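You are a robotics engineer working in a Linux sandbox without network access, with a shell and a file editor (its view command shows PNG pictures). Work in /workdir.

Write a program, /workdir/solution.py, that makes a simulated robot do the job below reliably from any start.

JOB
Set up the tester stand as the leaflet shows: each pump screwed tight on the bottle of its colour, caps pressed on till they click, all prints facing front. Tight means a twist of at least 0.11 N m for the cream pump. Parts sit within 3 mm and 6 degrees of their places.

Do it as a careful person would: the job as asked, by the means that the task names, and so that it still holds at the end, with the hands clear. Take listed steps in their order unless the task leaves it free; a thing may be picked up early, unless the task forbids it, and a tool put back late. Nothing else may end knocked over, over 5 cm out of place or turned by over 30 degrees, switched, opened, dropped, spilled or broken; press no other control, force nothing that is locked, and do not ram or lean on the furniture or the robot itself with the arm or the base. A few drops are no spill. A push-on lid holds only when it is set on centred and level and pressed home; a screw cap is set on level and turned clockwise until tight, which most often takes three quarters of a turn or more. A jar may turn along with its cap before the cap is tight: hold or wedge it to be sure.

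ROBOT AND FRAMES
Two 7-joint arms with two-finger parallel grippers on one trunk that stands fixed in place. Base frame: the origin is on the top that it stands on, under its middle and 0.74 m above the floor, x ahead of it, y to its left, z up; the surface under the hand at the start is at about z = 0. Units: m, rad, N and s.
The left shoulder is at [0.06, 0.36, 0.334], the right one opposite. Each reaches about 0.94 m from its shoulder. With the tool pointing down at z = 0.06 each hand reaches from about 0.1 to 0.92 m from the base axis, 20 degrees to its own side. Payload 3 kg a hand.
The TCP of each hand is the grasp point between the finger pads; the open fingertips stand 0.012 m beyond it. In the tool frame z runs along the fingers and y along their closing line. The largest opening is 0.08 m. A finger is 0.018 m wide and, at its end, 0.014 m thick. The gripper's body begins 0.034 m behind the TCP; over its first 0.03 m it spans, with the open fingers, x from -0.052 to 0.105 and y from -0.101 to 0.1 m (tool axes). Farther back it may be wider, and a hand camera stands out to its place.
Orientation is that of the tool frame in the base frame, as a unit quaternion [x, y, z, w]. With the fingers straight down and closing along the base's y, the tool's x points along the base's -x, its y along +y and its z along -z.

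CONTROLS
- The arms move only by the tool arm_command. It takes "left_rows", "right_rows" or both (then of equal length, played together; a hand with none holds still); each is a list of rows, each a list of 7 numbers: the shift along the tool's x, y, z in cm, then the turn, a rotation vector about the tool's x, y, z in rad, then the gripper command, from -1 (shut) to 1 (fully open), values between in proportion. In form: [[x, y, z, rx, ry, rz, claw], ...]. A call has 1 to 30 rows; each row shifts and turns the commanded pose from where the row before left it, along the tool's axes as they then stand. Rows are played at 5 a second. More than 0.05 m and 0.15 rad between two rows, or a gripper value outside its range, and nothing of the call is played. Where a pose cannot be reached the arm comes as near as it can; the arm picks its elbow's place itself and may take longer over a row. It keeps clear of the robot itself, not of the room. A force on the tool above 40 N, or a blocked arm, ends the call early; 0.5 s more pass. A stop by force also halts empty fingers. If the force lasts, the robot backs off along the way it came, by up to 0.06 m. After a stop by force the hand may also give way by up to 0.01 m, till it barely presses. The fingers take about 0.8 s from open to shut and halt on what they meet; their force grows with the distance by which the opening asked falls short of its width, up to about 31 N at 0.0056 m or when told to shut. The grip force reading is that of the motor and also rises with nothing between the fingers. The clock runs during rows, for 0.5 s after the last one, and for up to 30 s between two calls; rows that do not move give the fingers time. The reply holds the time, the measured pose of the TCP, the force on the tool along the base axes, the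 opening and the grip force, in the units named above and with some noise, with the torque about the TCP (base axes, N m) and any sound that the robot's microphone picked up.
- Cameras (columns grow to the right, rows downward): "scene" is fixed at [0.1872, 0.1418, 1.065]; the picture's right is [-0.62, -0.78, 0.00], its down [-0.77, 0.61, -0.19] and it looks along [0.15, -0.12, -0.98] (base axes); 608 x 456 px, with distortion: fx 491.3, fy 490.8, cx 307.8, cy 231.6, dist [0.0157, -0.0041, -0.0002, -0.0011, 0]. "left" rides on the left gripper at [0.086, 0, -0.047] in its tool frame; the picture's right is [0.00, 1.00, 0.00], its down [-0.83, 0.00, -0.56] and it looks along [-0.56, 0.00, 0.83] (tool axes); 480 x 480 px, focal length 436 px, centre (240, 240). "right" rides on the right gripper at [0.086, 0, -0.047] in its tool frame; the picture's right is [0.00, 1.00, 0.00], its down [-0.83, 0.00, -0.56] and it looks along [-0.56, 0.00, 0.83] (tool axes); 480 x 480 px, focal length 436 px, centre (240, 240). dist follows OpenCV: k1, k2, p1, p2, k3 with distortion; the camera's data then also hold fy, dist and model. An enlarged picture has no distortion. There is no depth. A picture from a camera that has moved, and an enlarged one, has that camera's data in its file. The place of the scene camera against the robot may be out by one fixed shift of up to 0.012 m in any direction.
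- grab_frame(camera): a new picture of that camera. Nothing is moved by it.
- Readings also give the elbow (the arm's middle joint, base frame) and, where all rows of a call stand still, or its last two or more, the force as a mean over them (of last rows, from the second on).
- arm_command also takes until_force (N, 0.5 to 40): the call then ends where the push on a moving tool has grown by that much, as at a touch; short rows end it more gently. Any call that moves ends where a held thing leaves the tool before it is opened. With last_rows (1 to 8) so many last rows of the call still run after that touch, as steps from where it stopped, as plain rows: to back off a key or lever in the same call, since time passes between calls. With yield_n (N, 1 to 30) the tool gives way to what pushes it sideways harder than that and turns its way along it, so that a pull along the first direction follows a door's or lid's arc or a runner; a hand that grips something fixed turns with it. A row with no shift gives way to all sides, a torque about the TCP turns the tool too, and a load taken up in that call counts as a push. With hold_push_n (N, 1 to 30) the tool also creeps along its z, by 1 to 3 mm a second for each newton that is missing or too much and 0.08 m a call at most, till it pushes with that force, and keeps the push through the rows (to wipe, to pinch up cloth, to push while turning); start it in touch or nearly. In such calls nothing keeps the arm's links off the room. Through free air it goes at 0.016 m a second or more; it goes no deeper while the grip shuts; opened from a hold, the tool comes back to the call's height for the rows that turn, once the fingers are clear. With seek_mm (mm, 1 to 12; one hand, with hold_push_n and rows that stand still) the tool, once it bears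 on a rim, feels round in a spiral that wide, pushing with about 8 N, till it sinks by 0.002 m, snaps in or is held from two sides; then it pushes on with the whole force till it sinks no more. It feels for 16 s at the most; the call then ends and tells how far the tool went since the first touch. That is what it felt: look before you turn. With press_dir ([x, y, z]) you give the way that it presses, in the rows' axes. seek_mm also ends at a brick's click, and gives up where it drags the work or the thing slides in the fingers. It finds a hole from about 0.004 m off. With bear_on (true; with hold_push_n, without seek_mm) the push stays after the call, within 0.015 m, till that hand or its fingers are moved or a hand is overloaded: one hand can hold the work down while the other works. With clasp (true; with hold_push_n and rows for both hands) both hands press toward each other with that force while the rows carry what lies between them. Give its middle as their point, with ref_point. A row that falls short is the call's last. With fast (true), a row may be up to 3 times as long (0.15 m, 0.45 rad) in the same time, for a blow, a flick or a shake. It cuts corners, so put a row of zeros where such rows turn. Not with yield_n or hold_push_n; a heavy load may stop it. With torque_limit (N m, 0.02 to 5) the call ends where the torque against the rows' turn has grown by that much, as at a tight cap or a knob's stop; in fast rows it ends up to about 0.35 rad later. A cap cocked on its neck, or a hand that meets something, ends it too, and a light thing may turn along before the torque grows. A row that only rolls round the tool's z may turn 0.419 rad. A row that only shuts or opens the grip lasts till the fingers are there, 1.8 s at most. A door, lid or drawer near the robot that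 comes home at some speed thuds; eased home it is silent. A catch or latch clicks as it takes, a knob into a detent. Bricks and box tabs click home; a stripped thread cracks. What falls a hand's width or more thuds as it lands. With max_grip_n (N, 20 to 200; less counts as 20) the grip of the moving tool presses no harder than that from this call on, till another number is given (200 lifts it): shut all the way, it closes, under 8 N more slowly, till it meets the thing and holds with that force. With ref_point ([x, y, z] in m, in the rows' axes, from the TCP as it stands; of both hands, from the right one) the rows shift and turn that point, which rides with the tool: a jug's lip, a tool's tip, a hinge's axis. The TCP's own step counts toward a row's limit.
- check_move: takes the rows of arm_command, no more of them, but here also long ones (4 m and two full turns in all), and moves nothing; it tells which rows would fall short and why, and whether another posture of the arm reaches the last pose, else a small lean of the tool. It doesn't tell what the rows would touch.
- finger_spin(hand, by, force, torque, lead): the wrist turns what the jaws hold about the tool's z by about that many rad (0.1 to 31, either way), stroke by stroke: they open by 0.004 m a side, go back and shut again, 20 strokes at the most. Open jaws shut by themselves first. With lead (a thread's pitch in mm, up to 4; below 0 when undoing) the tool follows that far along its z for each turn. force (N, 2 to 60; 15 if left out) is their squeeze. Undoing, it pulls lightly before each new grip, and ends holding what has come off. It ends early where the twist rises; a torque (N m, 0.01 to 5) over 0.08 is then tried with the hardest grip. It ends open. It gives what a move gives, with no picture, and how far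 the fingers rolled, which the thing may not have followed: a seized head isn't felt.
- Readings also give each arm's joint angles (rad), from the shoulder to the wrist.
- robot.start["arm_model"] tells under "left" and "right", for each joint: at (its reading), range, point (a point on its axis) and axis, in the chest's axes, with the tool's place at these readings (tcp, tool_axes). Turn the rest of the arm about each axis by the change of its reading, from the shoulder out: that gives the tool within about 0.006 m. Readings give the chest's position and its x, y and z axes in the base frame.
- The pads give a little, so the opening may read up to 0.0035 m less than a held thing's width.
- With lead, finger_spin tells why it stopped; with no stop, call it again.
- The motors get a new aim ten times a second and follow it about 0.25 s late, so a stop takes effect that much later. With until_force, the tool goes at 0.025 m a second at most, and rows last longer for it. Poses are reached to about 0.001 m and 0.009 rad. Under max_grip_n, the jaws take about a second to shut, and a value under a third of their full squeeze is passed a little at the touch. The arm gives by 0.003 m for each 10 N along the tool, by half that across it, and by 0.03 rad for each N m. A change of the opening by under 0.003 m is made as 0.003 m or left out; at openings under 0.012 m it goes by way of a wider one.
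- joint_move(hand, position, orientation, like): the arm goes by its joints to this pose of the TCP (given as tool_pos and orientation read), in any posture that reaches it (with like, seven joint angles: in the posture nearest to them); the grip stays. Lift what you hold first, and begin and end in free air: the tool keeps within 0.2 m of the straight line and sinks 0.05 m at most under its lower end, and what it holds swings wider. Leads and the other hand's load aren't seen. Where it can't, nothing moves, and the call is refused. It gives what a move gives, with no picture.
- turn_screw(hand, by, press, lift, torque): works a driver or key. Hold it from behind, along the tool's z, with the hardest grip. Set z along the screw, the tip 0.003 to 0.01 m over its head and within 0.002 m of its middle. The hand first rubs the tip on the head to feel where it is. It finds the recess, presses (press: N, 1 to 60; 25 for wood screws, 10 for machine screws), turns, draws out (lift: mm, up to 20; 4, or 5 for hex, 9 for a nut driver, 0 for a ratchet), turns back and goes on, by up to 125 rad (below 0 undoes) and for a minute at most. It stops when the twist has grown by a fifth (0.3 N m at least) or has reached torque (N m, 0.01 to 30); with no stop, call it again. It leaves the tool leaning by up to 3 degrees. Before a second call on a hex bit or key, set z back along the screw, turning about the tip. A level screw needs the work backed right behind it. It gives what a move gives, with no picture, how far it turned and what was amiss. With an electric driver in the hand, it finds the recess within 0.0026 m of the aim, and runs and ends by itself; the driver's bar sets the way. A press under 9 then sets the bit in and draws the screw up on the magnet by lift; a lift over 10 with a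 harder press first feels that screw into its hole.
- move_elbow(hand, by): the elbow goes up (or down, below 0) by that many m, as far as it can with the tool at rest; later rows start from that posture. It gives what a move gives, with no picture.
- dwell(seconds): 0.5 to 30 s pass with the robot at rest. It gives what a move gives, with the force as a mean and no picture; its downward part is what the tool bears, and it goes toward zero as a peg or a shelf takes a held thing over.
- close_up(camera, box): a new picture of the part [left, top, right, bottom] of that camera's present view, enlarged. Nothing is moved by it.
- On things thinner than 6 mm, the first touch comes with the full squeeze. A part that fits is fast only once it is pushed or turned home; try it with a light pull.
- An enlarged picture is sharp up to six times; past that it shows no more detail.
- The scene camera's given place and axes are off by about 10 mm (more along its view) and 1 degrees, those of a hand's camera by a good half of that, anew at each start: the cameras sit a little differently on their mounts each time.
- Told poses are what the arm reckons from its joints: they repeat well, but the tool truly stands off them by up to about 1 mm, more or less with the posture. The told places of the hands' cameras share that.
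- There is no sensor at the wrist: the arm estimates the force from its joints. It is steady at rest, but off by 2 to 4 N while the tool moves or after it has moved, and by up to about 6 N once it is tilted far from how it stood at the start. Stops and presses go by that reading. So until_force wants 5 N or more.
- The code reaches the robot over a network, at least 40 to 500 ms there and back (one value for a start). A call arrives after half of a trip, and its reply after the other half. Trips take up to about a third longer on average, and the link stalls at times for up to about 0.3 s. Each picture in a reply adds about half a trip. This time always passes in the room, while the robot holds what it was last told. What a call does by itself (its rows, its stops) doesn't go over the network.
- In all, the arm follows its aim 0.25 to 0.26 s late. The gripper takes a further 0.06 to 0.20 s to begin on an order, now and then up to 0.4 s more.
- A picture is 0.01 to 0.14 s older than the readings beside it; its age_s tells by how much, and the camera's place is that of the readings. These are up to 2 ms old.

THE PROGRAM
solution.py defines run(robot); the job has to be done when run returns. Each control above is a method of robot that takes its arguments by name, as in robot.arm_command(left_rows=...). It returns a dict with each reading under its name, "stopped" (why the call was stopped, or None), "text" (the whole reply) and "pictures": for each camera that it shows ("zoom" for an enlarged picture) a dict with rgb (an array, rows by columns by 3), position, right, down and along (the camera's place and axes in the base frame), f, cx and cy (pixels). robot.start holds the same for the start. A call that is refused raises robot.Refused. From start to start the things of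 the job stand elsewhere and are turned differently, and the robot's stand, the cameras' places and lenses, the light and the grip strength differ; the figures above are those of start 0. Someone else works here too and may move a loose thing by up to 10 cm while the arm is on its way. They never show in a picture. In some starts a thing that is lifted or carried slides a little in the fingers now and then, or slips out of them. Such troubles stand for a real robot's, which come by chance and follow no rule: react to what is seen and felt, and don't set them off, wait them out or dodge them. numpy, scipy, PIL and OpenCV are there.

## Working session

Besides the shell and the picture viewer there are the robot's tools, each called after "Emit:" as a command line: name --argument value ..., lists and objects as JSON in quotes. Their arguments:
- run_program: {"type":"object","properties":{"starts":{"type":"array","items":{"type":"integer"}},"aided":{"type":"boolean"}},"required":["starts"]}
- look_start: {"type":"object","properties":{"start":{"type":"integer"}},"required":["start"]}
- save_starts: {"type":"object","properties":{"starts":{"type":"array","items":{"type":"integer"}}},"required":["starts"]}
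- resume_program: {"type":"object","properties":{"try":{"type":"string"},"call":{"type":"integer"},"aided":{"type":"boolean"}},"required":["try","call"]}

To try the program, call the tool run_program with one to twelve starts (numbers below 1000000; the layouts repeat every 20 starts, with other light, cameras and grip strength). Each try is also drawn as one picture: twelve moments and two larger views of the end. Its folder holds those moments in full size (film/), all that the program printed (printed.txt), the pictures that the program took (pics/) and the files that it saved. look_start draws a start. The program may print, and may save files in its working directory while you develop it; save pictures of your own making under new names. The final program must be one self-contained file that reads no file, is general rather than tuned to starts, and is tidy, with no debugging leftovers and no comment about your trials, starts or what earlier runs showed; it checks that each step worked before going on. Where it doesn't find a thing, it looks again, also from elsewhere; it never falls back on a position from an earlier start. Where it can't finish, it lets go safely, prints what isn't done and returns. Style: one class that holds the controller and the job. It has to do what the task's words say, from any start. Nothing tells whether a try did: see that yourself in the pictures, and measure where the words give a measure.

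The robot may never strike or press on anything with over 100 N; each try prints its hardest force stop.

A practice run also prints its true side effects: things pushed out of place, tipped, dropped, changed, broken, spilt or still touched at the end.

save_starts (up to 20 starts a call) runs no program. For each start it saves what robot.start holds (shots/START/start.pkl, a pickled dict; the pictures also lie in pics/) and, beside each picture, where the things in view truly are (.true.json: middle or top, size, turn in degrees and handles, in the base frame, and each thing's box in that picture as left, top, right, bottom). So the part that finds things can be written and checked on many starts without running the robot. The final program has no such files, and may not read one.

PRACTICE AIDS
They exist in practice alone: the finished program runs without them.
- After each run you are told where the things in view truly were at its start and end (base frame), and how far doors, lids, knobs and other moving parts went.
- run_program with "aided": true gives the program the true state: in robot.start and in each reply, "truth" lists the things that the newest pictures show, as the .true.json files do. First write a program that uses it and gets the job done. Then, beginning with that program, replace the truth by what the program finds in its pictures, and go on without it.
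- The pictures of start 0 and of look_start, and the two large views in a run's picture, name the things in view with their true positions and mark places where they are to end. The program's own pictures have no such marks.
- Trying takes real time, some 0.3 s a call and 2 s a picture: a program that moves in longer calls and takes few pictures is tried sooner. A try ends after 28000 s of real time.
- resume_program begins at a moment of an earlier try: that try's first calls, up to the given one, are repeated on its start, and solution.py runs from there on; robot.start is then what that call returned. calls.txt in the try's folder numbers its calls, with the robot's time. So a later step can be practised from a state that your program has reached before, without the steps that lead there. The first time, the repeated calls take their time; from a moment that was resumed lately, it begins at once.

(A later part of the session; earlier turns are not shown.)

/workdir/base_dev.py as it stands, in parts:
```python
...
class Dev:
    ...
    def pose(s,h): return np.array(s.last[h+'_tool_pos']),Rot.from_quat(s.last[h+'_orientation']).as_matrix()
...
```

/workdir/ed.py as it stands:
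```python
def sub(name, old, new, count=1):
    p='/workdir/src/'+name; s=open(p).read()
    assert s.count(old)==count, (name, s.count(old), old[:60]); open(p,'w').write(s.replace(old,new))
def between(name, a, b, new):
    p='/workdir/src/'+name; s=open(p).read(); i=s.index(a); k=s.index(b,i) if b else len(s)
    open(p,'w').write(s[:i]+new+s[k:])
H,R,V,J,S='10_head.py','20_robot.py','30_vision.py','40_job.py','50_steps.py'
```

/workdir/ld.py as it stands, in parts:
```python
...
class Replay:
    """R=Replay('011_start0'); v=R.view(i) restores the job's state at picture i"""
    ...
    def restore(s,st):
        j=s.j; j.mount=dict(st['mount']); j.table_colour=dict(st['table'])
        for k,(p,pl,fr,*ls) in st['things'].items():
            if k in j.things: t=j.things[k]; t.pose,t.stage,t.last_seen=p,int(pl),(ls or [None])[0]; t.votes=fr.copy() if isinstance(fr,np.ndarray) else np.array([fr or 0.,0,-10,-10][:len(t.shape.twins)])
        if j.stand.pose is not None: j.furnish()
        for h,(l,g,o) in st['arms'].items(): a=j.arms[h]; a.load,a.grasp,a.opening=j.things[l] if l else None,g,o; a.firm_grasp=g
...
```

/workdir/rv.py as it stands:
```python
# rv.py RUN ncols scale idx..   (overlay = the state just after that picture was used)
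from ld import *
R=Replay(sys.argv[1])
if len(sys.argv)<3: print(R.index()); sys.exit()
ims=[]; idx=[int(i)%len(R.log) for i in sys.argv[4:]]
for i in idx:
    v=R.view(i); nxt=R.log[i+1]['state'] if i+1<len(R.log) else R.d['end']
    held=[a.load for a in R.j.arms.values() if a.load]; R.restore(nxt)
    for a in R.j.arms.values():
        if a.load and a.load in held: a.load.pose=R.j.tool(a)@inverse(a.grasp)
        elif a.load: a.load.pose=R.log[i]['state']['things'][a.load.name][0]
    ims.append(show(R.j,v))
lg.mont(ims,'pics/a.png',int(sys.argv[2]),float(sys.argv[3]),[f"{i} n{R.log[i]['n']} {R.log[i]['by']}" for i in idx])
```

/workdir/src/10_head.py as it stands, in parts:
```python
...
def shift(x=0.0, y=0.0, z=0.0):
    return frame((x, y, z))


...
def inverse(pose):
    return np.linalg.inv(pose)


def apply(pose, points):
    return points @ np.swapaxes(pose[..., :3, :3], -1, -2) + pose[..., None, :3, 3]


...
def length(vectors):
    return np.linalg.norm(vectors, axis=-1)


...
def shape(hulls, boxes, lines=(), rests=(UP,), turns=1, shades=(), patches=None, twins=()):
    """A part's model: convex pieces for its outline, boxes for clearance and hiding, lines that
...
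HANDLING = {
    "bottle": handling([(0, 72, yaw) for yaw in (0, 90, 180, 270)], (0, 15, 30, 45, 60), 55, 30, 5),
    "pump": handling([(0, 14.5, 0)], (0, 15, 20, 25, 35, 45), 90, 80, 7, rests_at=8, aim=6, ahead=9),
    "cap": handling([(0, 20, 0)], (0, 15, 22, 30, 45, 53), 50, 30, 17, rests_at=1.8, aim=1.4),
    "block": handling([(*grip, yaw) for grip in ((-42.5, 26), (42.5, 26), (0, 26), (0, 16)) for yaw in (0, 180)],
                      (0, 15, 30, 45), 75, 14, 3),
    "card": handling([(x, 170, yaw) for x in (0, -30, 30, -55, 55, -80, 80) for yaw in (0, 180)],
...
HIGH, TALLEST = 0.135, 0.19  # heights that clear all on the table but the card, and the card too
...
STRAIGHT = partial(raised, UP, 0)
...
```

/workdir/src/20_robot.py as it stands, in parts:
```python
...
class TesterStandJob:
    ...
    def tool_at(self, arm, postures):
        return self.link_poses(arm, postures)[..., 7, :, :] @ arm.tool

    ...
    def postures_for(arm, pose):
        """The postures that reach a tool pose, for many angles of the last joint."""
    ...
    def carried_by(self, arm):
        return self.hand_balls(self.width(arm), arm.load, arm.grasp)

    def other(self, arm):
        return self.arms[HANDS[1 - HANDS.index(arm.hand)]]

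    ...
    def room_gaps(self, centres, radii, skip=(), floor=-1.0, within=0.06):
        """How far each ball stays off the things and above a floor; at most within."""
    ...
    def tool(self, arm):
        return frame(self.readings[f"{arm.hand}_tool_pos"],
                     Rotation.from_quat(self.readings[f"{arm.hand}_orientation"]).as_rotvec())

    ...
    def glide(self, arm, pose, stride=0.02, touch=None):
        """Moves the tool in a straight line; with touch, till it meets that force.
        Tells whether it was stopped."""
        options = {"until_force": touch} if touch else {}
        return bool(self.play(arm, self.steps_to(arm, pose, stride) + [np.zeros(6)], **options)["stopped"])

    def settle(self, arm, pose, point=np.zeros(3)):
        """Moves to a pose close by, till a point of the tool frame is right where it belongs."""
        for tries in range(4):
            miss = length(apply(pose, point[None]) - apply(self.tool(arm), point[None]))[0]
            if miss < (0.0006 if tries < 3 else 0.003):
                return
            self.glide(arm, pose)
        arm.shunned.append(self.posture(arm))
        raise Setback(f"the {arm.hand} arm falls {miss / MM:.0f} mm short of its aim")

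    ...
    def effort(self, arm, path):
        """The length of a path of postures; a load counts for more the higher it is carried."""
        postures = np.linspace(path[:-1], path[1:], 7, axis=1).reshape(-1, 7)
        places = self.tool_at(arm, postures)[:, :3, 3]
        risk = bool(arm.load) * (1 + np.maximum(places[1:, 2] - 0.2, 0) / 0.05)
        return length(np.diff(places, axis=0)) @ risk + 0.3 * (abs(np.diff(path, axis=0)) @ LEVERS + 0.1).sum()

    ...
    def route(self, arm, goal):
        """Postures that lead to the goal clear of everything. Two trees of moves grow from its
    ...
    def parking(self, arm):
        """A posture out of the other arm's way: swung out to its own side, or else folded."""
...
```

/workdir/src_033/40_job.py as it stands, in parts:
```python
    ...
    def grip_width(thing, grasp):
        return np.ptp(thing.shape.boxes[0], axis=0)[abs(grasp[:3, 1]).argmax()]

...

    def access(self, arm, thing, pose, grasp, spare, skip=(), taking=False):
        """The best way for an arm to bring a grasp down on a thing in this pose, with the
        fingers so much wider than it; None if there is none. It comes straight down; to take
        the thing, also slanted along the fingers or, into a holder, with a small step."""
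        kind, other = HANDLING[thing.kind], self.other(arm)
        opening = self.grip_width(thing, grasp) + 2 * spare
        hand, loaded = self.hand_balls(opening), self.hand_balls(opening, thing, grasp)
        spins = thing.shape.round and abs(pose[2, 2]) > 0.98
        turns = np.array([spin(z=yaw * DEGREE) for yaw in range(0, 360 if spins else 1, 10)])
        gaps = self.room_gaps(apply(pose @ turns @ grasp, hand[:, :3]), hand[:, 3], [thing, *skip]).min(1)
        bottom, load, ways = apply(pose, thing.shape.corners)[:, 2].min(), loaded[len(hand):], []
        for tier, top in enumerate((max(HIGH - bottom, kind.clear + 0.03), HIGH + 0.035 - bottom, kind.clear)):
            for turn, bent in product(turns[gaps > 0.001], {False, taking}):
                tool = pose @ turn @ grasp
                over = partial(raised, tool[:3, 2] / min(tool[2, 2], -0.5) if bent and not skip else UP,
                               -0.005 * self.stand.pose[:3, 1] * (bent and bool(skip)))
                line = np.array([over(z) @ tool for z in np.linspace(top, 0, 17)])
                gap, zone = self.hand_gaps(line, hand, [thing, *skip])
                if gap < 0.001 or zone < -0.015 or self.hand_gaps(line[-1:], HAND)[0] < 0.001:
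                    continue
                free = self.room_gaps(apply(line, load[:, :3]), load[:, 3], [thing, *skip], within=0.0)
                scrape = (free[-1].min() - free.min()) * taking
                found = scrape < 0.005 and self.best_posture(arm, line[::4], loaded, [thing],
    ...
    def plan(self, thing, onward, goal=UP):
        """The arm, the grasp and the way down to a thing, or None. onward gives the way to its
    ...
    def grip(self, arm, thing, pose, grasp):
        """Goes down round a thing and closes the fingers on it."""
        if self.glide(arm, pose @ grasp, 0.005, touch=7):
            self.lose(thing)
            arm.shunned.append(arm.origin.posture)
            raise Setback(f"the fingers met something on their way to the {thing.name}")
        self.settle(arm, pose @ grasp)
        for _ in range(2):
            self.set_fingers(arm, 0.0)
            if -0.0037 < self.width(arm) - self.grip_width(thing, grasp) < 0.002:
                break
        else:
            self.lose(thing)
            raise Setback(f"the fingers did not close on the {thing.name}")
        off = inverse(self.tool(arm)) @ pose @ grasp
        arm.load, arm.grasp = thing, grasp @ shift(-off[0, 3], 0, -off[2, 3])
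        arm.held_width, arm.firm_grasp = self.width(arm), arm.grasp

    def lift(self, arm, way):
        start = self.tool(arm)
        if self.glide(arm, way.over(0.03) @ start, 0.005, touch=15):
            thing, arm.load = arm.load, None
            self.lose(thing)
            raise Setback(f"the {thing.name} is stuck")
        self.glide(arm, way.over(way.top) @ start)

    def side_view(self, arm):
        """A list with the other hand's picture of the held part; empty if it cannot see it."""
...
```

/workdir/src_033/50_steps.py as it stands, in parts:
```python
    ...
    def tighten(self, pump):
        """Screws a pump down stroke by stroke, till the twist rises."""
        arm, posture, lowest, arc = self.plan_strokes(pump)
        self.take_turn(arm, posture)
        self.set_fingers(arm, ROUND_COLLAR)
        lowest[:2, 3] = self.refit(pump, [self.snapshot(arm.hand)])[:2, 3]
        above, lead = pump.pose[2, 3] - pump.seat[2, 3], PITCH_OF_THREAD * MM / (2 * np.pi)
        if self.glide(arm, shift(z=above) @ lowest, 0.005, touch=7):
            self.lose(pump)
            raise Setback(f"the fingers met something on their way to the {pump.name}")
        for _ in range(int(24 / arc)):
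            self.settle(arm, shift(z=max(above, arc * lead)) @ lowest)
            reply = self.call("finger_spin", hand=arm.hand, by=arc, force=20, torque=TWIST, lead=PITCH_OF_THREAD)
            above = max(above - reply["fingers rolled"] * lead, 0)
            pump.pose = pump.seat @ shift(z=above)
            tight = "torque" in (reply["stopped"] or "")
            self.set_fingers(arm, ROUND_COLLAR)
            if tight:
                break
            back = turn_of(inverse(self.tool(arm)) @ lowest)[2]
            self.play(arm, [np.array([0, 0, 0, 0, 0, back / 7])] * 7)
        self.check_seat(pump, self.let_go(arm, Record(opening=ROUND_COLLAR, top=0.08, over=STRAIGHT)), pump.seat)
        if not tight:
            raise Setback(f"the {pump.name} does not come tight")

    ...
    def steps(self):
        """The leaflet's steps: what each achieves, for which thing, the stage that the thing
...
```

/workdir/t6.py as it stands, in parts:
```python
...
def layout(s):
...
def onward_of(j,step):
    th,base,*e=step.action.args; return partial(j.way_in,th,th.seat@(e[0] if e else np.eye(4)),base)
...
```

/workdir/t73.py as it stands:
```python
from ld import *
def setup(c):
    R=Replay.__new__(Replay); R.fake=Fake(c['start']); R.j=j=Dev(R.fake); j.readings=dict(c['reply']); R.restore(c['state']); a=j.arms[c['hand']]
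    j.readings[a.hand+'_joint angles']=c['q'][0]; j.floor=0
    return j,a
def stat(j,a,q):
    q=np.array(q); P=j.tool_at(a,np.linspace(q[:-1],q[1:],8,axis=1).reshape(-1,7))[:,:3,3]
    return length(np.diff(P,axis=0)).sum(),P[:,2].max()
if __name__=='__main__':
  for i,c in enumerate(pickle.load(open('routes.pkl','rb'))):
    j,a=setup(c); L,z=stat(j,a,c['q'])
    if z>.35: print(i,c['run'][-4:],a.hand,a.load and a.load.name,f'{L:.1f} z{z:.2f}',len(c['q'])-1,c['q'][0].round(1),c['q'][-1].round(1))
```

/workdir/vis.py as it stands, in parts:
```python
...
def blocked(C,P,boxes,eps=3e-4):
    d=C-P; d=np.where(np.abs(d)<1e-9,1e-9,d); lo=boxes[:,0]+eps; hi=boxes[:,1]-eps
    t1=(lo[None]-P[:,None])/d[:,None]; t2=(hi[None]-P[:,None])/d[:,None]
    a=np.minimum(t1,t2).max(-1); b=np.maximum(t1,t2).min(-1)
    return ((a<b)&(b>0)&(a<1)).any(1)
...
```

```bash
cd /workdir && python - <<'E'
from ed import *
sub(R,'''    def settle(self, arm, pose''','''    def blocked(self, arm, pose, force=7):
        """Moves slowly to a pose, and tells whether something is in the way. The force is only
        an estimate, so a stop counts once it comes twice at the same place."""
        for tries in range(4):
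            before = self.tool(arm)
            if not self.glide(arm, pose, 0.005, touch=force):
                return False
            if tries and length((self.tool(arm) - before)[:3, 3]) < 0.003:
                break
        return True

    def settle(self, arm, pose''')
sub(J,'if self.glide(arm, pose @ grasp, 0.005, touch=7):','if self.blocked(arm, pose @ grasp):')
sub(J,'if self.glide(arm, way.over(0.03) @ start, 0.005, touch=15):','if self.blocked(arm, way.over(0.03) @ start, force=15):')
sub(S,'if self.glide(arm, shift(z=above) @ lowest, 0.005, touch=7):','if self.blocked(arm, shift(z=above) @ lowest):')
E
grep -n "cap [23]" runs/033_start2089/notes.txt | cut -c1-200 | head -50
```

```text
68:[522 1198s p107]    take cap 2 left up [-0.  0.  1.] grasp [ 0.  0. 20.] [ 0.  0. -1.] cost 1.3 top 0.135 votes [  0.  -17.1]
70:[541 1239s p109] DROP cap 2 way from [ 0.09 -0.04  0.19]
73:[545 1243s p111]    locate cap 2 False
74:[547 1261s p112]    locate cap 2 False
75:[564 1294s p118]    locate cap 2 False
77:[590 1359s p125]    locate cap 2 False
78:[609 1396s p132]    locate cap 2 False
79:[609 1396s p132] SETBACK the cap 2 was not found
80:[613 1408s p134]    locate cap 2 False
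81:[615 1416s p135]    locate cap 2 False
82:[631 1448s p141]    locate cap 2 False
89:[660 1516s p148]    locate cap 2 False
90:[678 1550s p155]    locate cap 2 False
91:[678 1550s p155] SETBACK the cap 2 was not found
92:[682 1561s p157]    locate cap 2 ('up [ 0.94 -0.33 -0.02] merit 0.71', 'err [0.2 1.  1.4] tilt 91.4/90')
93:[684 1569s p158] SETBACK no arm can move the cap 2
94:[688 1577s p160]    locate cap 2 False
95:[690 1584s p161]    locate cap 2 False
96:[707 1620s p167]    locate cap 2 False
102:[730 1685s p174]    locate cap 2 False
103:[747 1718s p181]    locate cap 2 False
104:[747 1718s p181] SETBACK the cap 2 was not found
106:[747 1718s p181]    take cap 3 right up [0. 0. 1.] grasp [ 0.  0. 20.] [ 0.  0. -1.] cost 1.7 top 0.135 votes [  0.  -13.6]
108:[761 1754s p183] DROP cap 3 lift from [ 0.37 -0.14  0.14]
110:[767 1761s p185]    locate cap 2 ('up [0. 0. 1.] merit 0.60', 'err [ 2.5 -0.5 -0.5] tilt 0.0/0')
111:[767 1761s p185]    locate cap 3 False
112:[769 1772s p186]    locate cap 3 False
113:[790 1815s p192]    locate cap 3 False
116:[817 1880s p199]    locate cap 3 False
117:[835 1913s p206]    locate cap 3 False
118:[835 1913s p206] SETBACK the cap 3 was not found
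119:[839 1930s p208]    locate cap 3 False
120:[841 1935s p209]    locate cap 3 False
121:[861 1972s p215]    locate cap 3 False
123:[886 2034s p222]    locate cap 3 False
124:[904 2069s p229]    locate cap 3 False
125:[904 2069s p229] SETBACK the cap 3 was not found
126:[908 2087s p231]    locate cap 3 False
127:[910 2093s p232]    locate cap 3 False
128:[929 2128s p238]    locate cap 3 False
130:[952 2181s p245]    locate cap 3 False
131:[970 2216s p252]    locate cap 3 False
132:[970 2216s p252] SETBACK the cap 3 was not found
133:[974 2236s p254]    locate cap 3 ('up [ 1. -0.  0.] merit 0.59', 'err [137.1  69.9  -0.5] tilt 90.0/90')
134:[980 2248s p257]    locate cap 3 False
135:[982 2254s p258]    locate cap 3 False
136:[999 2288s p264]    locate cap 3 False
138:[1023 2345s p271]    locate cap 3 False
139:[1043 2386s p278]    locate cap 3 False
140:[1043 2386s p278] SETBACK the cap 3 was not found
```

```bash
cd /workdir && sed -n 1,324p src/30_vision.py
```

```text
    # Pictures

    def view_of(self, picture, camera):
        """A picture with its camera's data, in colours relative to the table's."""
        rgb = cv2.GaussianBlur(np.asarray(picture["rgb"], np.float32), (0, 0), 0.6)
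        told = shift(*picture["position"])
        told[:3, :3] = Rotation.from_matrix(
            np.array([picture["right"], picture["down"], picture["along"]]).T).as_matrix()
        return Record(camera=camera, told=told, error=np.eye(4), raw=rgb, masks={},
                      balls=POLE,
                      focal=np.array([picture["f"], picture.get("fy", picture["f"])]),
                      centre=np.array([picture["cx"], picture["cy"]]) - 0.5,
                      lens=np.array(picture.get("dist", np.zeros(5)), float),
                      size=np.array(rgb.shape[1::-1]))

    def snapshot(self, camera):
        """A new picture, with balls round the robot as it then stood."""
        view = self.view_of(self.call("grab_frame", camera=camera)["pictures"][camera], camera)
        for arm in self.arms.values():
            centres, radii = self.arm_balls(arm, self.posture(arm), self.hand_balls(self.width(arm)))
            radii += np.where(np.arange(len(radii)) < len(arm.radii), -0.012, 0.0025)
            view.balls = np.vstack([view.balls, np.column_stack([centres, radii])])
        return view

    def robot_depths(self, view):
        """How far off the robot itself stands in each pixel."""
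        if "robot" not in view.masks:
            view.masks["robot"] = np.full(view.size[::-1], 9, np.float32)
            pixels, depths = self.project(view, view.balls[:, :3])
            for index in np.argsort(-depths):
                radius, depth = view.balls[index, 3], depths[index]
                if depth > radius + 0.01:
                    cv2.circle(view.masks["robot"], tuple(map(int, pixels[index])),
                               int(radius * view.focal[0] / depth), float(depth), -1)
        return view.masks["robot"]

    def eye(self, view):
        return view.told @ self.mount[view.camera] @ view.error

    def project(self, view, points):
        """Pixels and depths of points of the base frame."""
        eye = self.eye(view)
        seen = (points - eye[:3, 3]) @ eye[:3, :3]
        flat = seen[..., :2] / np.maximum(seen[..., 2:], 0.01)
        square = np.minimum((flat ** 2).sum(-1, keepdims=True), 1.0)
        flat = flat * (1 + square * (view.lens[0] + square * view.lens[1]))
        return flat * view.focal + view.centre, seen[..., 2]

    def point_at(self, view, pixels, height):
        """Where the rays through these pixels meet a level plane."""
        eye = self.eye(view)
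        flat = (np.asarray(pixels, float) - view.centre) / view.focal
        flat = flat / (1 + view.lens[0] * (flat ** 2).sum(-1, keepdims=True))
        rays = np.concatenate([flat, np.ones_like(flat[..., :1])], -1) @ eye[:3, :3].T
        return eye[:3, 3] + rays * (height - eye[2, 3]) / np.minimum(rays[..., 2:], -0.05)

    @staticmethod
    def sample(image, pixels):
        if not len(pixels):
            return np.zeros(pixels.shape[:-1] + image.shape[2:])
        places = pixels.reshape(len(pixels), -1, 2).astype(np.float32)
        values = cv2.remap(image, places, None, cv2.INTER_LINEAR, borderMode=cv2.BORDER_REPLICATE)
        return values.reshape(pixels.shape[:-1] + image.shape[2:])

    @staticmethod
    def chroma(rgb):
        """Redness, yellowness and brightness."""
        red, green, blue = np.moveaxis(rgb, -1, 0)
        total = red + green + blue
        scale = 1.5 / (total + 0.2)
        return (red - green) * scale, ((red + green) / 2 - blue) * 1.15 * scale, total / 3

    def balance(self, views):
        """Learns the colour that the table has in a camera: the commonest warm one."""
        rgb = np.concatenate([view.raw[::4, ::4].reshape(-1, 3) for view in views])
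        red, yellow, bright = self.chroma(rgb / 150)
        warm = (bright > 0.45) & (bright < 1.55) & (yellow > 0.05)
        counts, reds, yellows = np.histogram2d(
            red[warm], yellow[warm], [np.arange(-0.1, 0.2, 0.004), np.arange(0, 0.32, 0.004)])
        counts = cv2.GaussianBlur(counts, (0, 0), 2)
        peaks = np.argwhere((counts == cv2.dilate(counts, np.ones((7, 7))))
                            & (counts > 0.3 * counts.max()))
        row, column = peaks[peaks[:, 1].argmax()]
        table = warm & (np.hypot(red - reds[row] - 0.002, yellow - yellows[column] - 0.002) < 0.02)
        self.table_colour[views[0].camera] = np.median(rgb[table], 0)
        for view in views:
            view.masks = {}

    def mask(self, view, colour):
        """How much each pixel has this colour, from 0 to 255."""
        if colour not in view.masks:
            red, yellow, bright = self.chroma(
                cv2.GaussianBlur(view.raw, (0, 0), 0.8) / self.table_colour[view.camera].astype(np.float32))
            warmth, across = 0.55 * red + 0.83 * yellow, red - 0.68 * yellow
            shares = {
                "green": ramp(-red, 0.05, 0.14) * ramp(yellow, -0.08, -0.03),
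                "pink": ramp(across, 0.05, 0.14) * ramp(red, 0.04, 0.1),
                "orange": ramp(warmth, 0.22, 0.34) * ramp(red, 0.11, 0.17),
                "yellow": ramp(-across, 0.045, 0.085) * ramp(red, -0.05, -0.02),
                "wood": ramp(warmth, 0.08, 0.16) * ramp(-warmth, -0.42, -0.34) * ramp(-abs(across), -0.07, -0.04),
                "teal": ramp(-red, 0.045, 0.075) * ramp(-yellow, 0.06, 0.1) * ramp(bright, 0.4, 0.5),
                "white": ramp(-yellow, 0.02, 0.05) * ramp(-abs(red + 0.015), -0.05, -0.035) * ramp(bright, 0.4, 0.55),
                "slate": np.maximum(ramp(-yellow, 0.04, 0.08) * ramp(-bright, -1.1, -0.9), ramp(-bright, -0.2, -0.12)),
            }
            view.masks.update({name: (255 * share).astype(np.uint8) for name, share in shares.items()})
        return view.masks[colour]

    def share(self, view, colour, pixels):
        return self.sample(self.mask(view, colour), pixels) / 255

    def tone(self, view, pixels):
        """The colours at some pixels, relative to the table's."""
        return self.sample(view.raw, pixels) / self.table_colour[view.camera]

    # Fitting models to pictures

    @staticmethod
    def behind(eye, points, boxes, grow):
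        """Which points have one of the boxes between them and the eye."""
        way = eye - points
        way = np.where(abs(way) < 1e-9, 1e-9, way)[:, None]
        near = (boxes[:, 0] - grow - points[:, None]) / way
        far = (boxes[:, 1] + grow - points[:, None]) / way
        enter, leave = np.minimum(near, far).max(-1), np.maximum(near, far).min(-1)
        return ((enter < leave) & (leave > 0) & (enter < 1)).any(1)

    def visible(self, view, points, thing):
        """Which points lie in the picture, not hidden by the robot or by other things."""
        pixels, depth = self.project(view, points)
        shown = (depth > 0.03) & ((pixels > 4) & (pixels < view.size - 5)).all(1)
        column, row = np.clip(pixels, 0, view.size - 1).astype(int).T
        shown &= self.robot_depths(view)[row, column] > depth - 0.012
        eye = self.eye(view)[:3, 3]
        for other in self.things.values():
            if other is not thing and other.pose is not None and shown.any():
                local = apply(inverse(other.pose), np.vstack([eye, points]))
                lifted = local[1:] + unit(local[0] - local[1:]) * 0.004
                shown &= ~self.behind(local[0], lifted, other.shape.boxes, 0.0007)
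        return shown

    def in_front(self, view, pose, hull):
        """The part of a convex piece that lies before the camera."""
        ahead = self.project(view, apply(pose, hull))[1][:, None] - 0.025
        front = ahead[:, 0] > 0
        part = ahead[front, None] / (ahead[front, None] - ahead[~front])
        cuts = hull[front, None] + part * (hull[~front] - hull[front, None])
        return np.vstack([hull[front], cuts.reshape(-1, 3)])

    def outline(self, view, thing, pose, coloured=False):
        """Visible points on the outline of a thing or of its coloured part, with outward
        normals in the picture."""
        points, normals, polygons = [], [], []
        for hull in thing.shape.patches if coloured else thing.shape.hulls:
            if coloured and thing.colour == "white":  # lower down it takes on the table's colour
                hull = hull[(hull - thing.shape.middle) @ pose[2, :3] > -MM]
            hull = self.in_front(view, pose, hull)
            if len(hull) < 4:
                return np.zeros((0, 3)), np.zeros((0, 2))
            pixels, depth = self.project(view, apply(pose, hull))
            ring = cv2.convexHull(pixels.astype(np.float32), returnPoints=False)[:, 0]
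            ring = np.append(ring, ring[0])
            sides = np.diff(pixels[ring], axis=0)
            outward = unit(sides[:, ::-1] * [1, -1])
            arc = np.append(0, np.cumsum(length(sides) + 1e-6))
            step = max(3.0, thing.shape.size / 50 * view.focal[0] / depth.mean())
            where = np.interp(np.arange(step / 2, arc[-1], step), arc, np.arange(len(arc)))
            side = where.astype(int)
            points.append(hull[ring[side]] + (where - side)[:, None]
                          * (hull[ring[side + 1]] - hull[ring[side]]))
            normals.append(outward[side])
            polygons.append((outward, (outward * pixels[ring[:-1]]).sum(1)))
        owner = np.repeat(np.arange(len(points)), [len(part) for part in points])
        points, normals = np.concatenate(points), np.concatenate(normals)
        eye = apply(inverse(pose), self.eye(view)[None, :3, 3])[0]
        keep = ~self.behind(eye, points, thing.shape.shades, 0.0)
        points = apply(pose, points)
        pixels = self.project(view, points)[0] + normals
        for index, (outward, offset) in enumerate(polygons):
            keep &= (owner == index) | ((pixels @ outward.T - offset).max(1) > 1)
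        keep &= self.visible(view, points, thing)
        return points[keep], normals[keep]

    def inner_lines(self, view, thing, pose):
        """Visible points on the lines within a thing's outline, with their normals."""
        points, ways, facing = np.moveaxis(thing.shape.lines, 1, 0)
        eye = apply(inverse(pose), self.eye(view)[None, :3, 3])[0]
        keep = (unit(eye - points) * facing).sum(1) > 0.2
        keep &= ~self.behind(eye, points, thing.shape.boxes, -0.0003)
        ahead, points = apply(pose, points + ways * MM), apply(pose, points)
        keep &= self.visible(view, points, thing)
        along = self.project(view, ahead[keep])[0] - self.project(view, points[keep])[0]
        return points[keep], unit(along[:, ::-1] * [1, -1])

    @staticmethod
    def crossings(pixels, normals, steps):
        """Pixels across each edge, in three rows along it."""
        along = normals[:, None, None, ::-1] * [1, -1] * np.array([-2, 0, 2])[:, None]
        return pixels[:, None, None] + normals[:, None, None] * steps[:, None, None] + along

    def colour_steps(self, view, colour, pixels, normals, reach):
        """How far outward the colour ends at each point, and how clearly."""
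        width = int(np.clip(reach / 3, 2, 6))
        steps = np.arange(-int(reach) - width, int(reach) + width) + 0.5
        profile = self.share(view, colour, self.crossings(pixels, normals, steps)).mean(2)
        total = np.cumsum(np.pad(profile, ((0, 0), (1, 0))), 1)
        drop = (2 * total[:, width:-width] - total[:, :-2 * width] - total[:, 2 * width:]) / width
        offsets = np.arange(-int(reach), int(reach) + 1)
        best = (drop * np.exp(-0.3 * (offsets / reach) ** 2)).argmax(1)
        return offsets[best], ramp(drop[np.arange(len(best)), best], 0.2, 0.6)

    def sharp_edges(self, view, pixels, normals, reach):
        """The nearest edge at each point to a fraction of a pixel, and how clear it is."""
        steps = np.arange(-reach - 1, reach + 1.1, 0.5)
        profile = self.tone(view, self.crossings(pixels, normals, steps)).mean(2)
        slope = length(profile[:, 2:] - profile[:, :-2])
        before, peak, after = slope[:, :-2], slope[:, 1:-1], slope[:, 2:]
        steps = steps[2:-2]
        worth = np.sqrt(peak) * (peak >= before) * (peak >= after) * np.exp(-0.5 * (steps / reach) ** 2)
        best = np.arange(len(worth)), worth.argmax(1)
        bend = np.minimum(before[best] - 2 * peak[best] + after[best], -1e-9)
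        offsets = steps[best[1]] + np.clip(0.25 * (before[best] - after[best]) / bend, -0.25, 0.25)
        return offsets, ramp(peak[best], 0.008, 0.03) * (worth[best] > 0)

    def edge_errors(self, view, thing, pose, reach):
        """Model points, how they move the picture's edges, and how far off they are (m).
        A reach above 0 looks that far for the end of the thing's colour, one below 0 for a
        sharp edge; 0 takes the sharp edges close by, with those inside the outline."""
        points, normals = self.outline(view, thing, pose, reach > 0)
        if not reach:
            points, normals = map(np.concatenate, zip((points, normals),
                                                      self.inner_lines(view, thing, pose)))
        if len(points) < 6:
            return None
        pixels, depth = self.project(view, points)
        pixel = depth / view.focal[0]
        if reach > 0:
            offsets, clear = self.colour_steps(view, thing.colour, pixels, normals, max(3, reach / pixel.mean()))
            spread = np.maximum(pixel, reach / 3)
        else:
            offsets, clear = self.sharp_edges(view, pixels, normals,
                                              np.clip(round((-reach or 0.0008) / pixel.mean()), 2, 8))
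            spread = np.hypot(0.4 * pixel, 0.00015)
        inward = -(normals * (pixels - view.centre) / view.focal).sum(1)
        return points, np.column_stack([normals, inward]), offsets * pixel, spread, clear

    def fit(self, thing, views, pose, freedom, reaches, origin=None, calibrate=False):
        """Moves a pose till the model lies on the pictures' edges. freedom tells how far it
        may shift and turn (m, rad): about its middle, or in the frame origin. With
        calibrate, the camera's place on its mount and the arm's error in each picture are
        fitted as well."""
        axes = np.eye(3) if origin is None else origin[:3, :3]
        if calibrate:
            freedom = np.concatenate([freedom, MOUNT_ERROR, *[ARM_ERROR] * len(views)])
        stiffness, moved = 1 / np.square([*freedom, EDGE_ERROR]), np.zeros(len(freedom) + 1)
        for reach in reaches:
            pivot = apply(pose, thing.shape.middle[None])[0] if origin is None else origin[:3, 3]
            rows = []
            for view in views:
                found = self.edge_errors(view, thing, pose, reach)
                if found is None:
                    continue
                points, push, error, spread, clear = found
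                eye = self.eye(view)
                way, seen = push @ eye[:3, :3].T, (points - eye[:3, 3]) @ eye[:3, :3]
                slopes = [way @ axes, np.cross(points - pivot, way) @ axes]
                if calibrate:
                    own = -np.column_stack([push, np.cross(seen, push)])
                    slopes += [own] + [own * (other is view) for other in views]
                weight = clear * min(1, 60 / len(points))
                rows.append(np.column_stack([error, spread, weight, *slopes, np.ones(len(points))]))
            if not rows:
                continue
            rows = np.concatenate(rows)
            (error, spread, clear), slopes = rows[:, :3].T, rows[:, 3:]
            step = np.zeros(len(moved))
            for looseness in (4, 2, 1.5, 1.5, 1.5):
                weight = clear / (spread ** 2 + ((error - slopes @ step) / looseness) ** 2)
                step = np.linalg.solve((slopes.T * weight) @ slopes + np.diag(stiffness),
                                       (slopes.T * weight) @ error - stiffness * moved)
            moved[:-1] += step[:-1]
            pose = frame(pivot + axes @ step[:3], axes @ step[3:6]) @ shift(*-pivot) @ pose
            if calibrate:
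                mount, *errors = (frame(*part) for part in step[6:-1].reshape(-1, 2, 3))
                self.mount[views[0].camera] = self.mount[views[0].camera] @ mount
                for view, error in zip(views, errors):
                    view.error = view.error @ error
        return pose

    def snugness(self, thing, views, pose, slack=0.0):
        """The share of a model's edges that lie right on edges in the pictures."""
        scores = []
        for *_, error, spread, clear in filter(None, (self.edge_errors(view, thing, pose, 0) for view in views)):
            error = error - np.clip(np.median(error), -EDGE_ERROR, EDGE_ERROR)
            scores.append(clear * np.exp(-(error / (2 * spread + slack)) ** 2))
        return sum(map(sum, scores)) / (sum(map(len, scores)) + 5)

    def refit(self, thing, views, freedom=(0.002, 0.002, 1e-6, 1e-6, 1e-6, 0.004)):
        """The pose, within a few millimetres of the known one, that fits some pictures best."""
        fits = [self.fit(thing, views, shift(x, y) @ thing.pose, freedom, (-0.0015, -0.001, 0, 0))
                for x, y in product((0, -0.002, 0.002), repeat=2)]
        return max(fits, key=lambda pose: self.snugness(thing, views, pose)
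                   * np.exp(-(length(pose[:3, 3] - thing.pose[:3, 3]) / 0.007) ** 2))

    def support(self, thing, views, pose, slack=0.002):
        """The share of the outline where the thing's colour ends, and how many points show.
        The card has no one colour, so any sharp edge counts for it."""
        total = count = 0
        for view in views:
            points, normals = self.outline(view, thing, pose, thing.kind != "card")
            if len(points):
                pixels, depth = self.project(view, points)
                step = normals * np.maximum(2.0, slack * view.focal[0] / depth)[:, None]
                if thing.kind == "card":
                    offsets, clear = self.sharp_edges(view, pixels, normals, 4)
                    total += (clear * (abs(offsets) < 1.5)).sum()
                else:
                    deep, inside, outside = (self.share(view, thing.colour, pixels + way * step) for way in (-2, -1, 1))
                    total += (np.maximum(deep, inside) - outside).sum()
                count += len(points)
        return total / max(count, 1), count

    # Finding things
```

```bash
cd /workdir && cat > t82.py <<'E'
from ld import *
R=Replay('033_start2089'); j=R.j
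for i in (109,110,111,117,131,156,157,184,185,191,205,253,277):
    e=R.log[i]; R.restore(e['state'])
    print(i,[(apply(inverse(j.stand.pose),np.array([t['centre']]))[0].round(3).tolist(),t['tilt']) for t in e['truth'] if t['name']=='dust cap'])
E
python t82.py; python rv.py 033_start2089 3 0.9 109 110 111 156 184 185
```

```text
109 [([0.178, -0.046, 0.014], 90), ([-0.042, 0.015, 0.025], 90), ([0.372, -0.139, 0.015], 0)]
110 [([0.178, -0.046, 0.014], 90), ([-0.042, 0.015, 0.025], 90), ([0.372, -0.139, 0.015], 0)]
111 [([0.178, -0.046, 0.014], 90), ([-0.042, 0.015, 0.025], 90), ([0.372, -0.139, 0.015], 0)]
117 [([0.178, -0.046, 0.014], 90), ([-0.042, 0.015, 0.025], 90), ([0.372, -0.139, 0.015], 0)]
131 [([0.178, -0.046, 0.014], 90), ([-0.042, 0.015, 0.025], 90), ([0.372, -0.139, 0.015], 0)]
156 [([0.178, -0.046, 0.014], 90), ([-0.042, 0.015, 0.025], 90), ([0.372, -0.139, 0.015], 0)]
157 [([0.178, -0.046, 0.014], 90), ([-0.042, 0.015, 0.025], 90), ([0.372, -0.139, 0.015], 0)]
184 [([0.178, -0.046, 0.014], 90), ([-0.042, 0.015, 0.025], 90), ([0.339, -0.152, 0.015], 0)]
185 [([0.178, -0.046, 0.014], 90), ([-0.042, 0.015, 0.025], 90), ([0.339, -0.152, 0.015], 0)]
191 [([0.178, -0.046, 0.014], 90), ([-0.042, 0.015, 0.025], 90), ([0.339, -0.152, 0.015], 0)]
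205 [([0.178, -0.046, 0.014], 90), ([-0.042, 0.015, 0.025], 90), ([0.339, -0.152, 0.015], 0)]
253 [([0.178, -0.046, 0.014], 90), ([-0.042, 0.015, 0.025], 90), ([0.339, -0.152, 0.015], 0)]
277 [([0.178, -0.046, 0.014], 90), ([-0.042, 0.015, 0.025], 90), ([0.339, -0.152, 0.015], 0)]
```

View /workdir/pics/a.png

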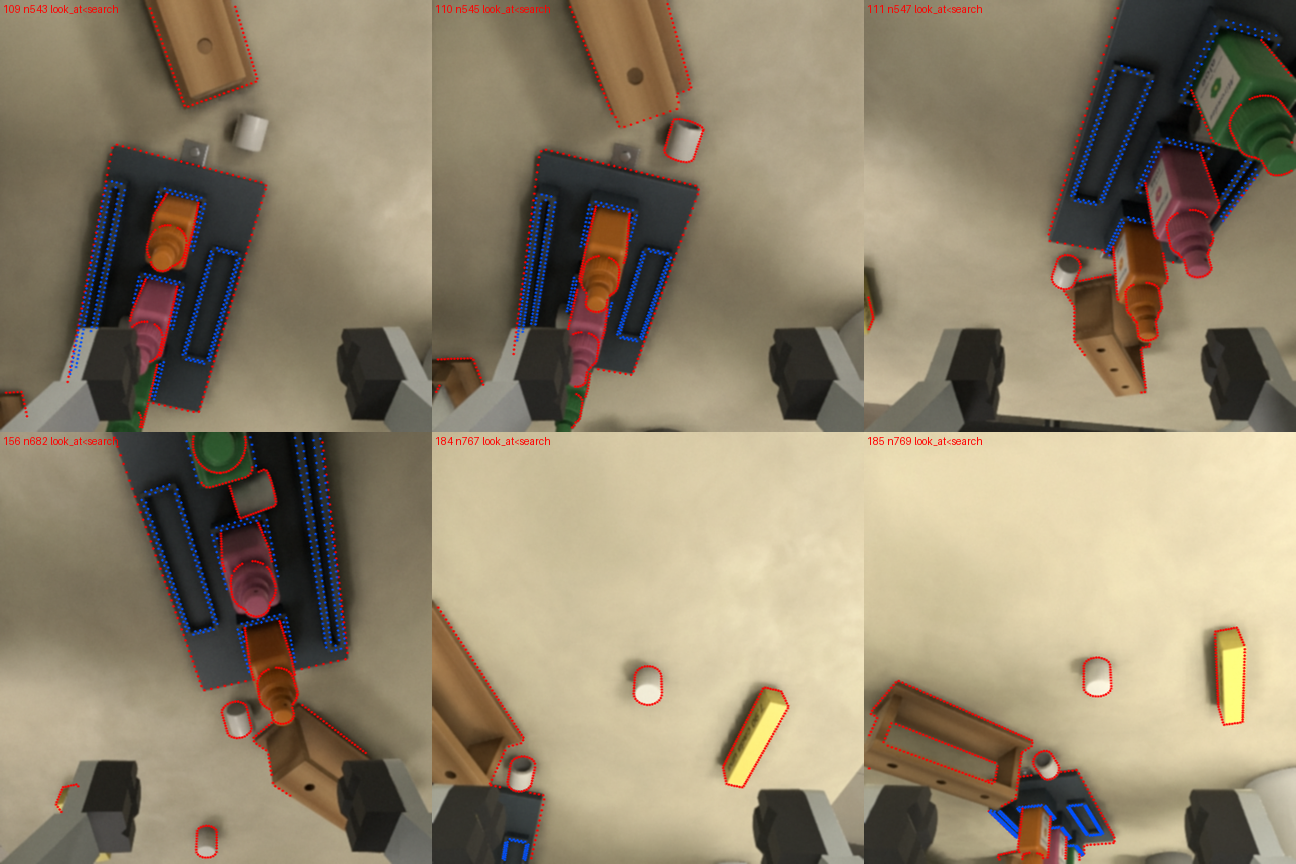

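```bash
cd /workdir && python - <<'E'
from ed import *
sub(J,'''    def access(self, arm, thing, pose, grasp''','''    def carrying_height(self, thing, tool, loaded, over=STRAIGHT):
        """How far a hand has to lift a thing from this tool pose to have room all round."""
        heights = HANDLING[thing.kind].clear + np.arange(0.01, 0.12, 0.01)
        line = np.array([over(z) @ tool for z in heights])
        gaps = self.room_gaps(apply(line, loaded[:, :3]), loaded[:, 3], [thing]).min(1)
        return heights[np.minimum(gaps, 0.03).argmax()]

    def access(self, arm, thing, pose, grasp''')
sub(J,'''        for tier, top in enumerate((max(HIGH - bottom, kind.clear + 0.03), HIGH + 0.035 - bottom, kind.clear)):
            for turn, bent in product(turns[gaps > 0.001], {False, taking}):
                tool = pose @ turn @ grasp
''','''        for tier, high in enumerate((max(HIGH - bottom, kind.clear + 0.03), HIGH + 0.035 - bottom, kind.clear)):
            for turn, bent in product(turns[gaps > 0.001], {False, taking}):
                tool = pose @ turn @ grasp
                top = high if tier or taking else min(high, self.carrying_height(thing, tool, loaded))
''')
sub(J,'''        self.glide(arm, way.over(way.top) @ start)

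    def side_view''','''        height = self.carrying_height(arm.load, start, self.carried_by(arm), way.over)
        self.glide(arm, way.over(min(height, way.top)) @ start)

    def side_view''')
sub(R,'''        places = self.tool_at(arm, postures)[:, :3, 3]
        risk = bool(arm.load) * (1 + np.maximum(places[1:, 2] - 0.2, 0) / 0.05)
''','''        places = self.tool_at(arm, postures)[:, :3, 3]
        risk = bool(arm.load) * (1 + np.maximum(places[1:, 2] - places[[0, -1], 2].max(), 0) / 0.05)
''')
sub(H,'(0, 15, 30, 45), 75, 14, 3)','(0, 15, 30, 45), 50, 14, 3)')
E
cat t72.py t74.py; grep -n "clear\b" src/*.py | cut -c1-170
```

```text
# loaded routes: stats and cases
from ld import *
cases=[]
for f in sorted(glob.glob('runs/027*/log.pkl')+glob.glob('runs/032*/log.pkl')):
    try: R=Replay(f.split('/')[1])
    except Exception as e: continue
    j=R.j; cur=None; out=[]
    for c in R.d['calls']:
        loaded=c['control']=='joint_move' and ('hover' in c['by'] or 'set_down' in c['by']) and 'look_at' not in c['by'] and c['reply'][c['hand']+'_grasp_force']>10 and c['reply'][c['hand']+'_gripper_width']>.001
        if loaded:
            cur=cur or dict(run=f.split('/')[1],hand=c['hand'],p=c['p'],q=[c['before']]); cur['q'].append(np.array(c['reply'][c['hand']+'_joint angles'])); cur['reply']=c['reply']
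        elif cur and c['by']!='REFUSED':
            a=j.arms[cur['hand']]; q=np.array(cur['q']); P=j.tool_at(a,np.linspace(q[:-1],q[1:],8,axis=1).reshape(-1,7))[:,:3,3]
            out.append(f"{length(np.diff(P,axis=0)).sum():.1f}/{length(P[-1]-P[0]):.1f}z{P[:,2].max()*100:.0f}")
            if cur['p']<len(R.log): cur['state']=R.log[cur['p']]['state']; cur['start']=R.d['start']; cases.append(cur)
            cur=None
    print(f.split('/')[1],' '.join(out))
pickle.dump(cases,open('routes.pkl','wb'))
from t73 import *
for i,c in enumerate(pickle.load(open('routes.pkl','rb'))):
    j,a=setup(c); L,z=stat(j,a,c['q'])
    if z>.3 and a.load:
        t=time.time()
        try: p=[c['q'][0]]+j.route(a,c['q'][-1]); r='%.1f z%.2f'%stat(j,a,p)+f' legs {len(p)-1}'
        except Setback as e: r=str(e)
        print(i,a.load.name,f'{L:.1f} z{z:.2f}',len(c['q'])-1,'->',r,f'{time.time()-t:.1f}s')
src/10_head.py:268:def handling(grips, pitches, clear, hover, spare, rests_at=0, aim=0, ahead=0):
src/10_head.py:273:    return Record(grips=grips, pitches=pitches, clear=clear * MM, hover=hover * MM, spare=spare * MM,
src/10_head.py:286:HIGH, TALLEST = 0.135, 0.19  # heights that clear all on the table but the card, and the card too
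src/20_robot.py:291:        clear of everything, as (cost, posture). extra adds to the cost of postures."""
src/20_robot.py:408:        """Postures that lead to the goal clear of everything. Two trees of moves grow from its
src/20_robot.py:432:        raise NoWay(f"the {arm.hand} arm finds no clear way")
src/30_vision.py:213:        """The nearest edge at each point to a fraction of a pixel, and how clear it is."""
src/30_vision.py:238:            offsets, clear = self.colour_steps(view, thing.colour, pixels, normals, max(3, reach / pixel.mean()))
src/30_vision.py:241:            offsets, clear = self.sharp_edges(view, pixels, normals,
src/30_vision.py:245:        return points, np.column_stack([normals, inward]), offsets * pixel, spread, clear
src/30_vision.py:263:                points, push, error, spread, clear = found
src/30_vision.py:270:                weight = clear * min(1, 60 / len(points))
src/30_vision.py:275:            (error, spread, clear), slopes = rows[:, :3].T, rows[:, 3:]
src/30_vision.py:278:                weight = clear / (spread ** 2 + ((error - slopes @ step) / looseness) ** 2)
src/30_vision.py:293:        for *_, error, spread, clear in filter(None, (self.edge_errors(view, thing, pose, 0) for view in views)):
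src/30_vision.py:295:            scores.append(clear * np.exp(-(error / (2 * spread + slack)) ** 2))
src/30_vision.py:315:                    offsets, clear = self.sharp_edges(view, pixels, normals, 4)
src/30_vision.py:316:                    total += (clear * (abs(offsets) < 1.5)).sum()
src/40_job.py:32:        """Looks at a thing's faces till it is clear which of them bears its mark."""
src/40_job.py:115:        heights = HANDLING[thing.kind].clear + np.arange(0.01, 0.12, 0.01)
src/40_job.py:131:        for tier, high in enumerate((max(HIGH - bottom, kind.clear + 0.03), HIGH + 0.035 - bottom, kind.clear)):
src/50_steps.py:184:                 step("a clear way to the price block", "stand", 2, self.free_block)]
```

```bash
cd /workdir && python - <<'E'
from ed import *
sub(J,'''        """How far a hand has to lift a thing from this tool pose to have room all round."""
        heights = HANDLING[thing.kind].clear + np.arange(0.01, 0.12, 0.01)
''','''        """How far a hand lifts a thing from this tool pose: just till it has room all round,
        so that a fall does little harm. The wide card goes over the other things."""
        heights = (HIGH if thing.kind == "card" else HANDLING[thing.kind].clear) + np.arange(0.01, 0.12, 0.01)
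''')
E
cat > t83.py <<'E'
# offline: loaded routes for a layout
from t6 import *
for s in map(int,sys.argv[1:]):
    j=layout(s); out=[]; t0=time.time()
    for st in j.steps()[2:]:
        th,f=st.thing,st.action.func
        if f!=j.install: continue
        if th.pose is not None:
            on=onward_of(j,st); p=j.plan(th,on)
            if p:
                arm,g,way=p; w2=on(arm,g); j.active=arm; o=j.other(arm); j.readings[f'{o.hand}_joint angles']=j.parking(o)
                tool=th.pose@way.turn@g; arm.load,arm.grasp=th,g; j.readings[f'{arm.hand}_gripper_width']=j.grip_width(th,g)
                h=min(way.top,j.carrying_height(th,tool,j.carried_by(arm),way.over)); Q=j.postures_for(arm,way.over(h)@tool); q=Q[length(Q-way.posture).argmin()]
                j.readings[f'{arm.hand}_joint angles']=q; t=time.time()
                try:
                    path=np.array([q]+j.route(arm,w2.posture)); T=j.tool_at(arm,np.linspace(path[:-1],path[1:],8,axis=1).reshape(-1,7)); P=T[:,:3,3]
                    b=apply(T@inverse(g),th.shape.corners)[...,2].min(1)*100
                    out.append(f"{th.kind[:3]}:{len(path)-1}L{length(np.diff(P,axis=0)).sum():.1f}z{b[0]:.0f},{b.min():.0f},{b.max():.0f},{b[-1]:.0f}"+(f"t{time.time()-t:.0f}" if time.time()-t>8 else ''))
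                except Setback: out.append(th.kind+':NOROUTE')
                arm.load=None; j.readings[f'{arm.hand}_joint angles']=w2.posture
            else: out.append(th.kind+':-')
        th.pose=th.seat
    print(s,f'{time.time()-t0:.0f}s',' '.join(out),flush=True)
E
export OMP_NUM_THREADS=1; timeout 560 python t83.py 0 1 2 3 4 5 6 7 8 9 > o1.txt 2>&1 & timeout 560 python t83.py 10 11 12 13 14 15 16 17 18 19 > o2.txt 2>&1; wait; cat o1.txt o2.txt
```

```text
0 87s bot:1L0.2z12,8,12,8 bot:2L0.4z6,6,9,8 bot:2L0.5z6,6,16,8 pum:2L0.3z11,11,14,14 pum:1L0.2z11,11,14,14 pum:1L0.2z11,11,14,14 cap:2L0.4z6,6,17,17 cap:2L0.3z6,6,17,17 cap:1L0.4z6,6,17,17 blo:1L0.2z7,7,13,13 car:1L0.3z17,14,17,14
1 88s bot:2L0.2z7,6,8,8 bot:3L0.3z6,6,14,8 pum:2L0.4z14,13,14,14 pum:1L0.2z11,11,14,14 pum:1L0.2z13,13,14,14 cap:3L0.4z6,5,17,17 cap:2L0.4z6,6,17,17 cap:1L0.4z6,6,17,17 blo:4L0.8z5,5,17,13t12 car:1L0.3z14,13,14,13
2 67s bot:2L0.3z6,6,8,8 bot:2L0.4z7,7,14,8 bot:2L0.4z6,6,10,8 pum:2L0.5z11,11,15,14 pum:1L0.3z11,11,14,14 pum:1L0.3z11,11,14,14 cap:2L0.3z7,7,17,17 cap:2L0.3z6,6,17,17 cap:1L0.2z6,6,17,17 blo:2L0.1z6,6,13,13 car:1L0.4z13,13,14,13
3 83s bot:2L0.2z10,7,10,8 bot:3L0.6z7,7,9,8 bot:3L0.4z7,7,12,8 pum:2L0.4z11,11,14,14 pum:1L0.2z11,11,14,14 pum:1L0.2z11,11,14,14 cap:2L0.4z6,6,17,17 cap:2L0.3z6,6,17,17 cap:2L0.2z6,6,17,17 blo:2L0.2z6,3,13,13 car:1L0.3z14,14,14,14
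4 101s bot:2L0.3z7,6,11,8 bot:4L0.7z6,6,23,8t16 bot:2L0.3z7,7,8,8 pum:2L0.4z11,11,15,14 pum:1L0.2z11,11,15,14 pum:1L0.4z11,11,26,14 cap:1L0.4z6,6,17,17 cap:2L0.4z6,6,17,17 cap:1L0.3z6,6,17,17 blo:2L0.3z6,6,13,13 car:1L0.3z13,12,14,14
10 81s bot:3L0.7z5,5,18,8 bot:3L0.5z7,7,15,8t12 bot:3L0.4z6,6,12,8 pum:1L0.4z17,14,18,14 pum:1L0.2z11,11,14,14 pum:1L0.2z11,11,14,14 cap:2L0.3z8,8,17,17 cap:2L0.4z6,6,17,17 cap:1L0.3z6,6,17,17 block:- car:1L0.3z14,14,14,14
11 47s bot:2L0.3z7,5,8,8 bot:3L0.6z9,8,14,8 bot:3L0.4z6,6,10,8 pum:2L0.4z11,11,14,14 pum:1L0.2z11,11,14,14 pum:1L0.2z11,11,14,14 cap:2L0.5z6,6,17,17 block:- car:1L0.4z13,13,14,13
12 94s bot:2L0.3z6,6,12,8 bot:3L0.5z10,7,10,8 bot:3L0.3z6,6,8,8 pum:2L0.4z11,10,14,14 pum:1L0.2z11,11,14,14 pum:1L0.2z11,11,14,14 cap:2L0.3z7,7,17,17 cap:2L0.3z8,8,17,17 cap:1L0.3z6,6,17,17 blo:2L0.1z6,6,13,13 car:1L0.3z13,13,14,14
13 87s bot:2L0.2z6,6,8,8 bot:5L0.6z13,6,15,8t9 bot:2L0.3z11,8,12,8 pum:2L0.4z11,11,15,14 pum:1L0.3z11,11,15,14 pum:1L0.2z11,11,15,14 cap:2L0.4z6,6,17,17 cap:2L0.3z6,6,17,17 cap:1L0.3z6,6,17,17 blo:1L0.1z10,10,13,13 car:1L0.3z13,13,14,14
14 84s bot:2L0.3z7,7,8,8 bot:2L0.2z6,6,8,8 pum:2L0.4z11,11,14,14 pum:2L0.3z14,13,14,14 pum:1L0.2z11,11,14,14 cap:1L0.4z6,6,17,17 cap:2L0.3z6,6,17,17 cap:2L0.3z6,6,17,17 blo:2L0.2z6,6,13,13 car:1L0.3z17,14,17,14
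15 139s bot:2L0.3z11,8,11,8 bot:3L0.4z7,7,13,8 bot:3L0.4z6,6,8,8 pum:2L0.5z11,10,14,14 pum:1L0.3z11,11,14,14 pum:1L0.2z11,11,16,14 cap:2L0.4z5,5,17,17 cap:2L0.4z5,5,17,17 cap:1L0.3z6,6,17,17 blo:2L0.2z6,6,13,13 car:2L0.3z14,10,14,13
```

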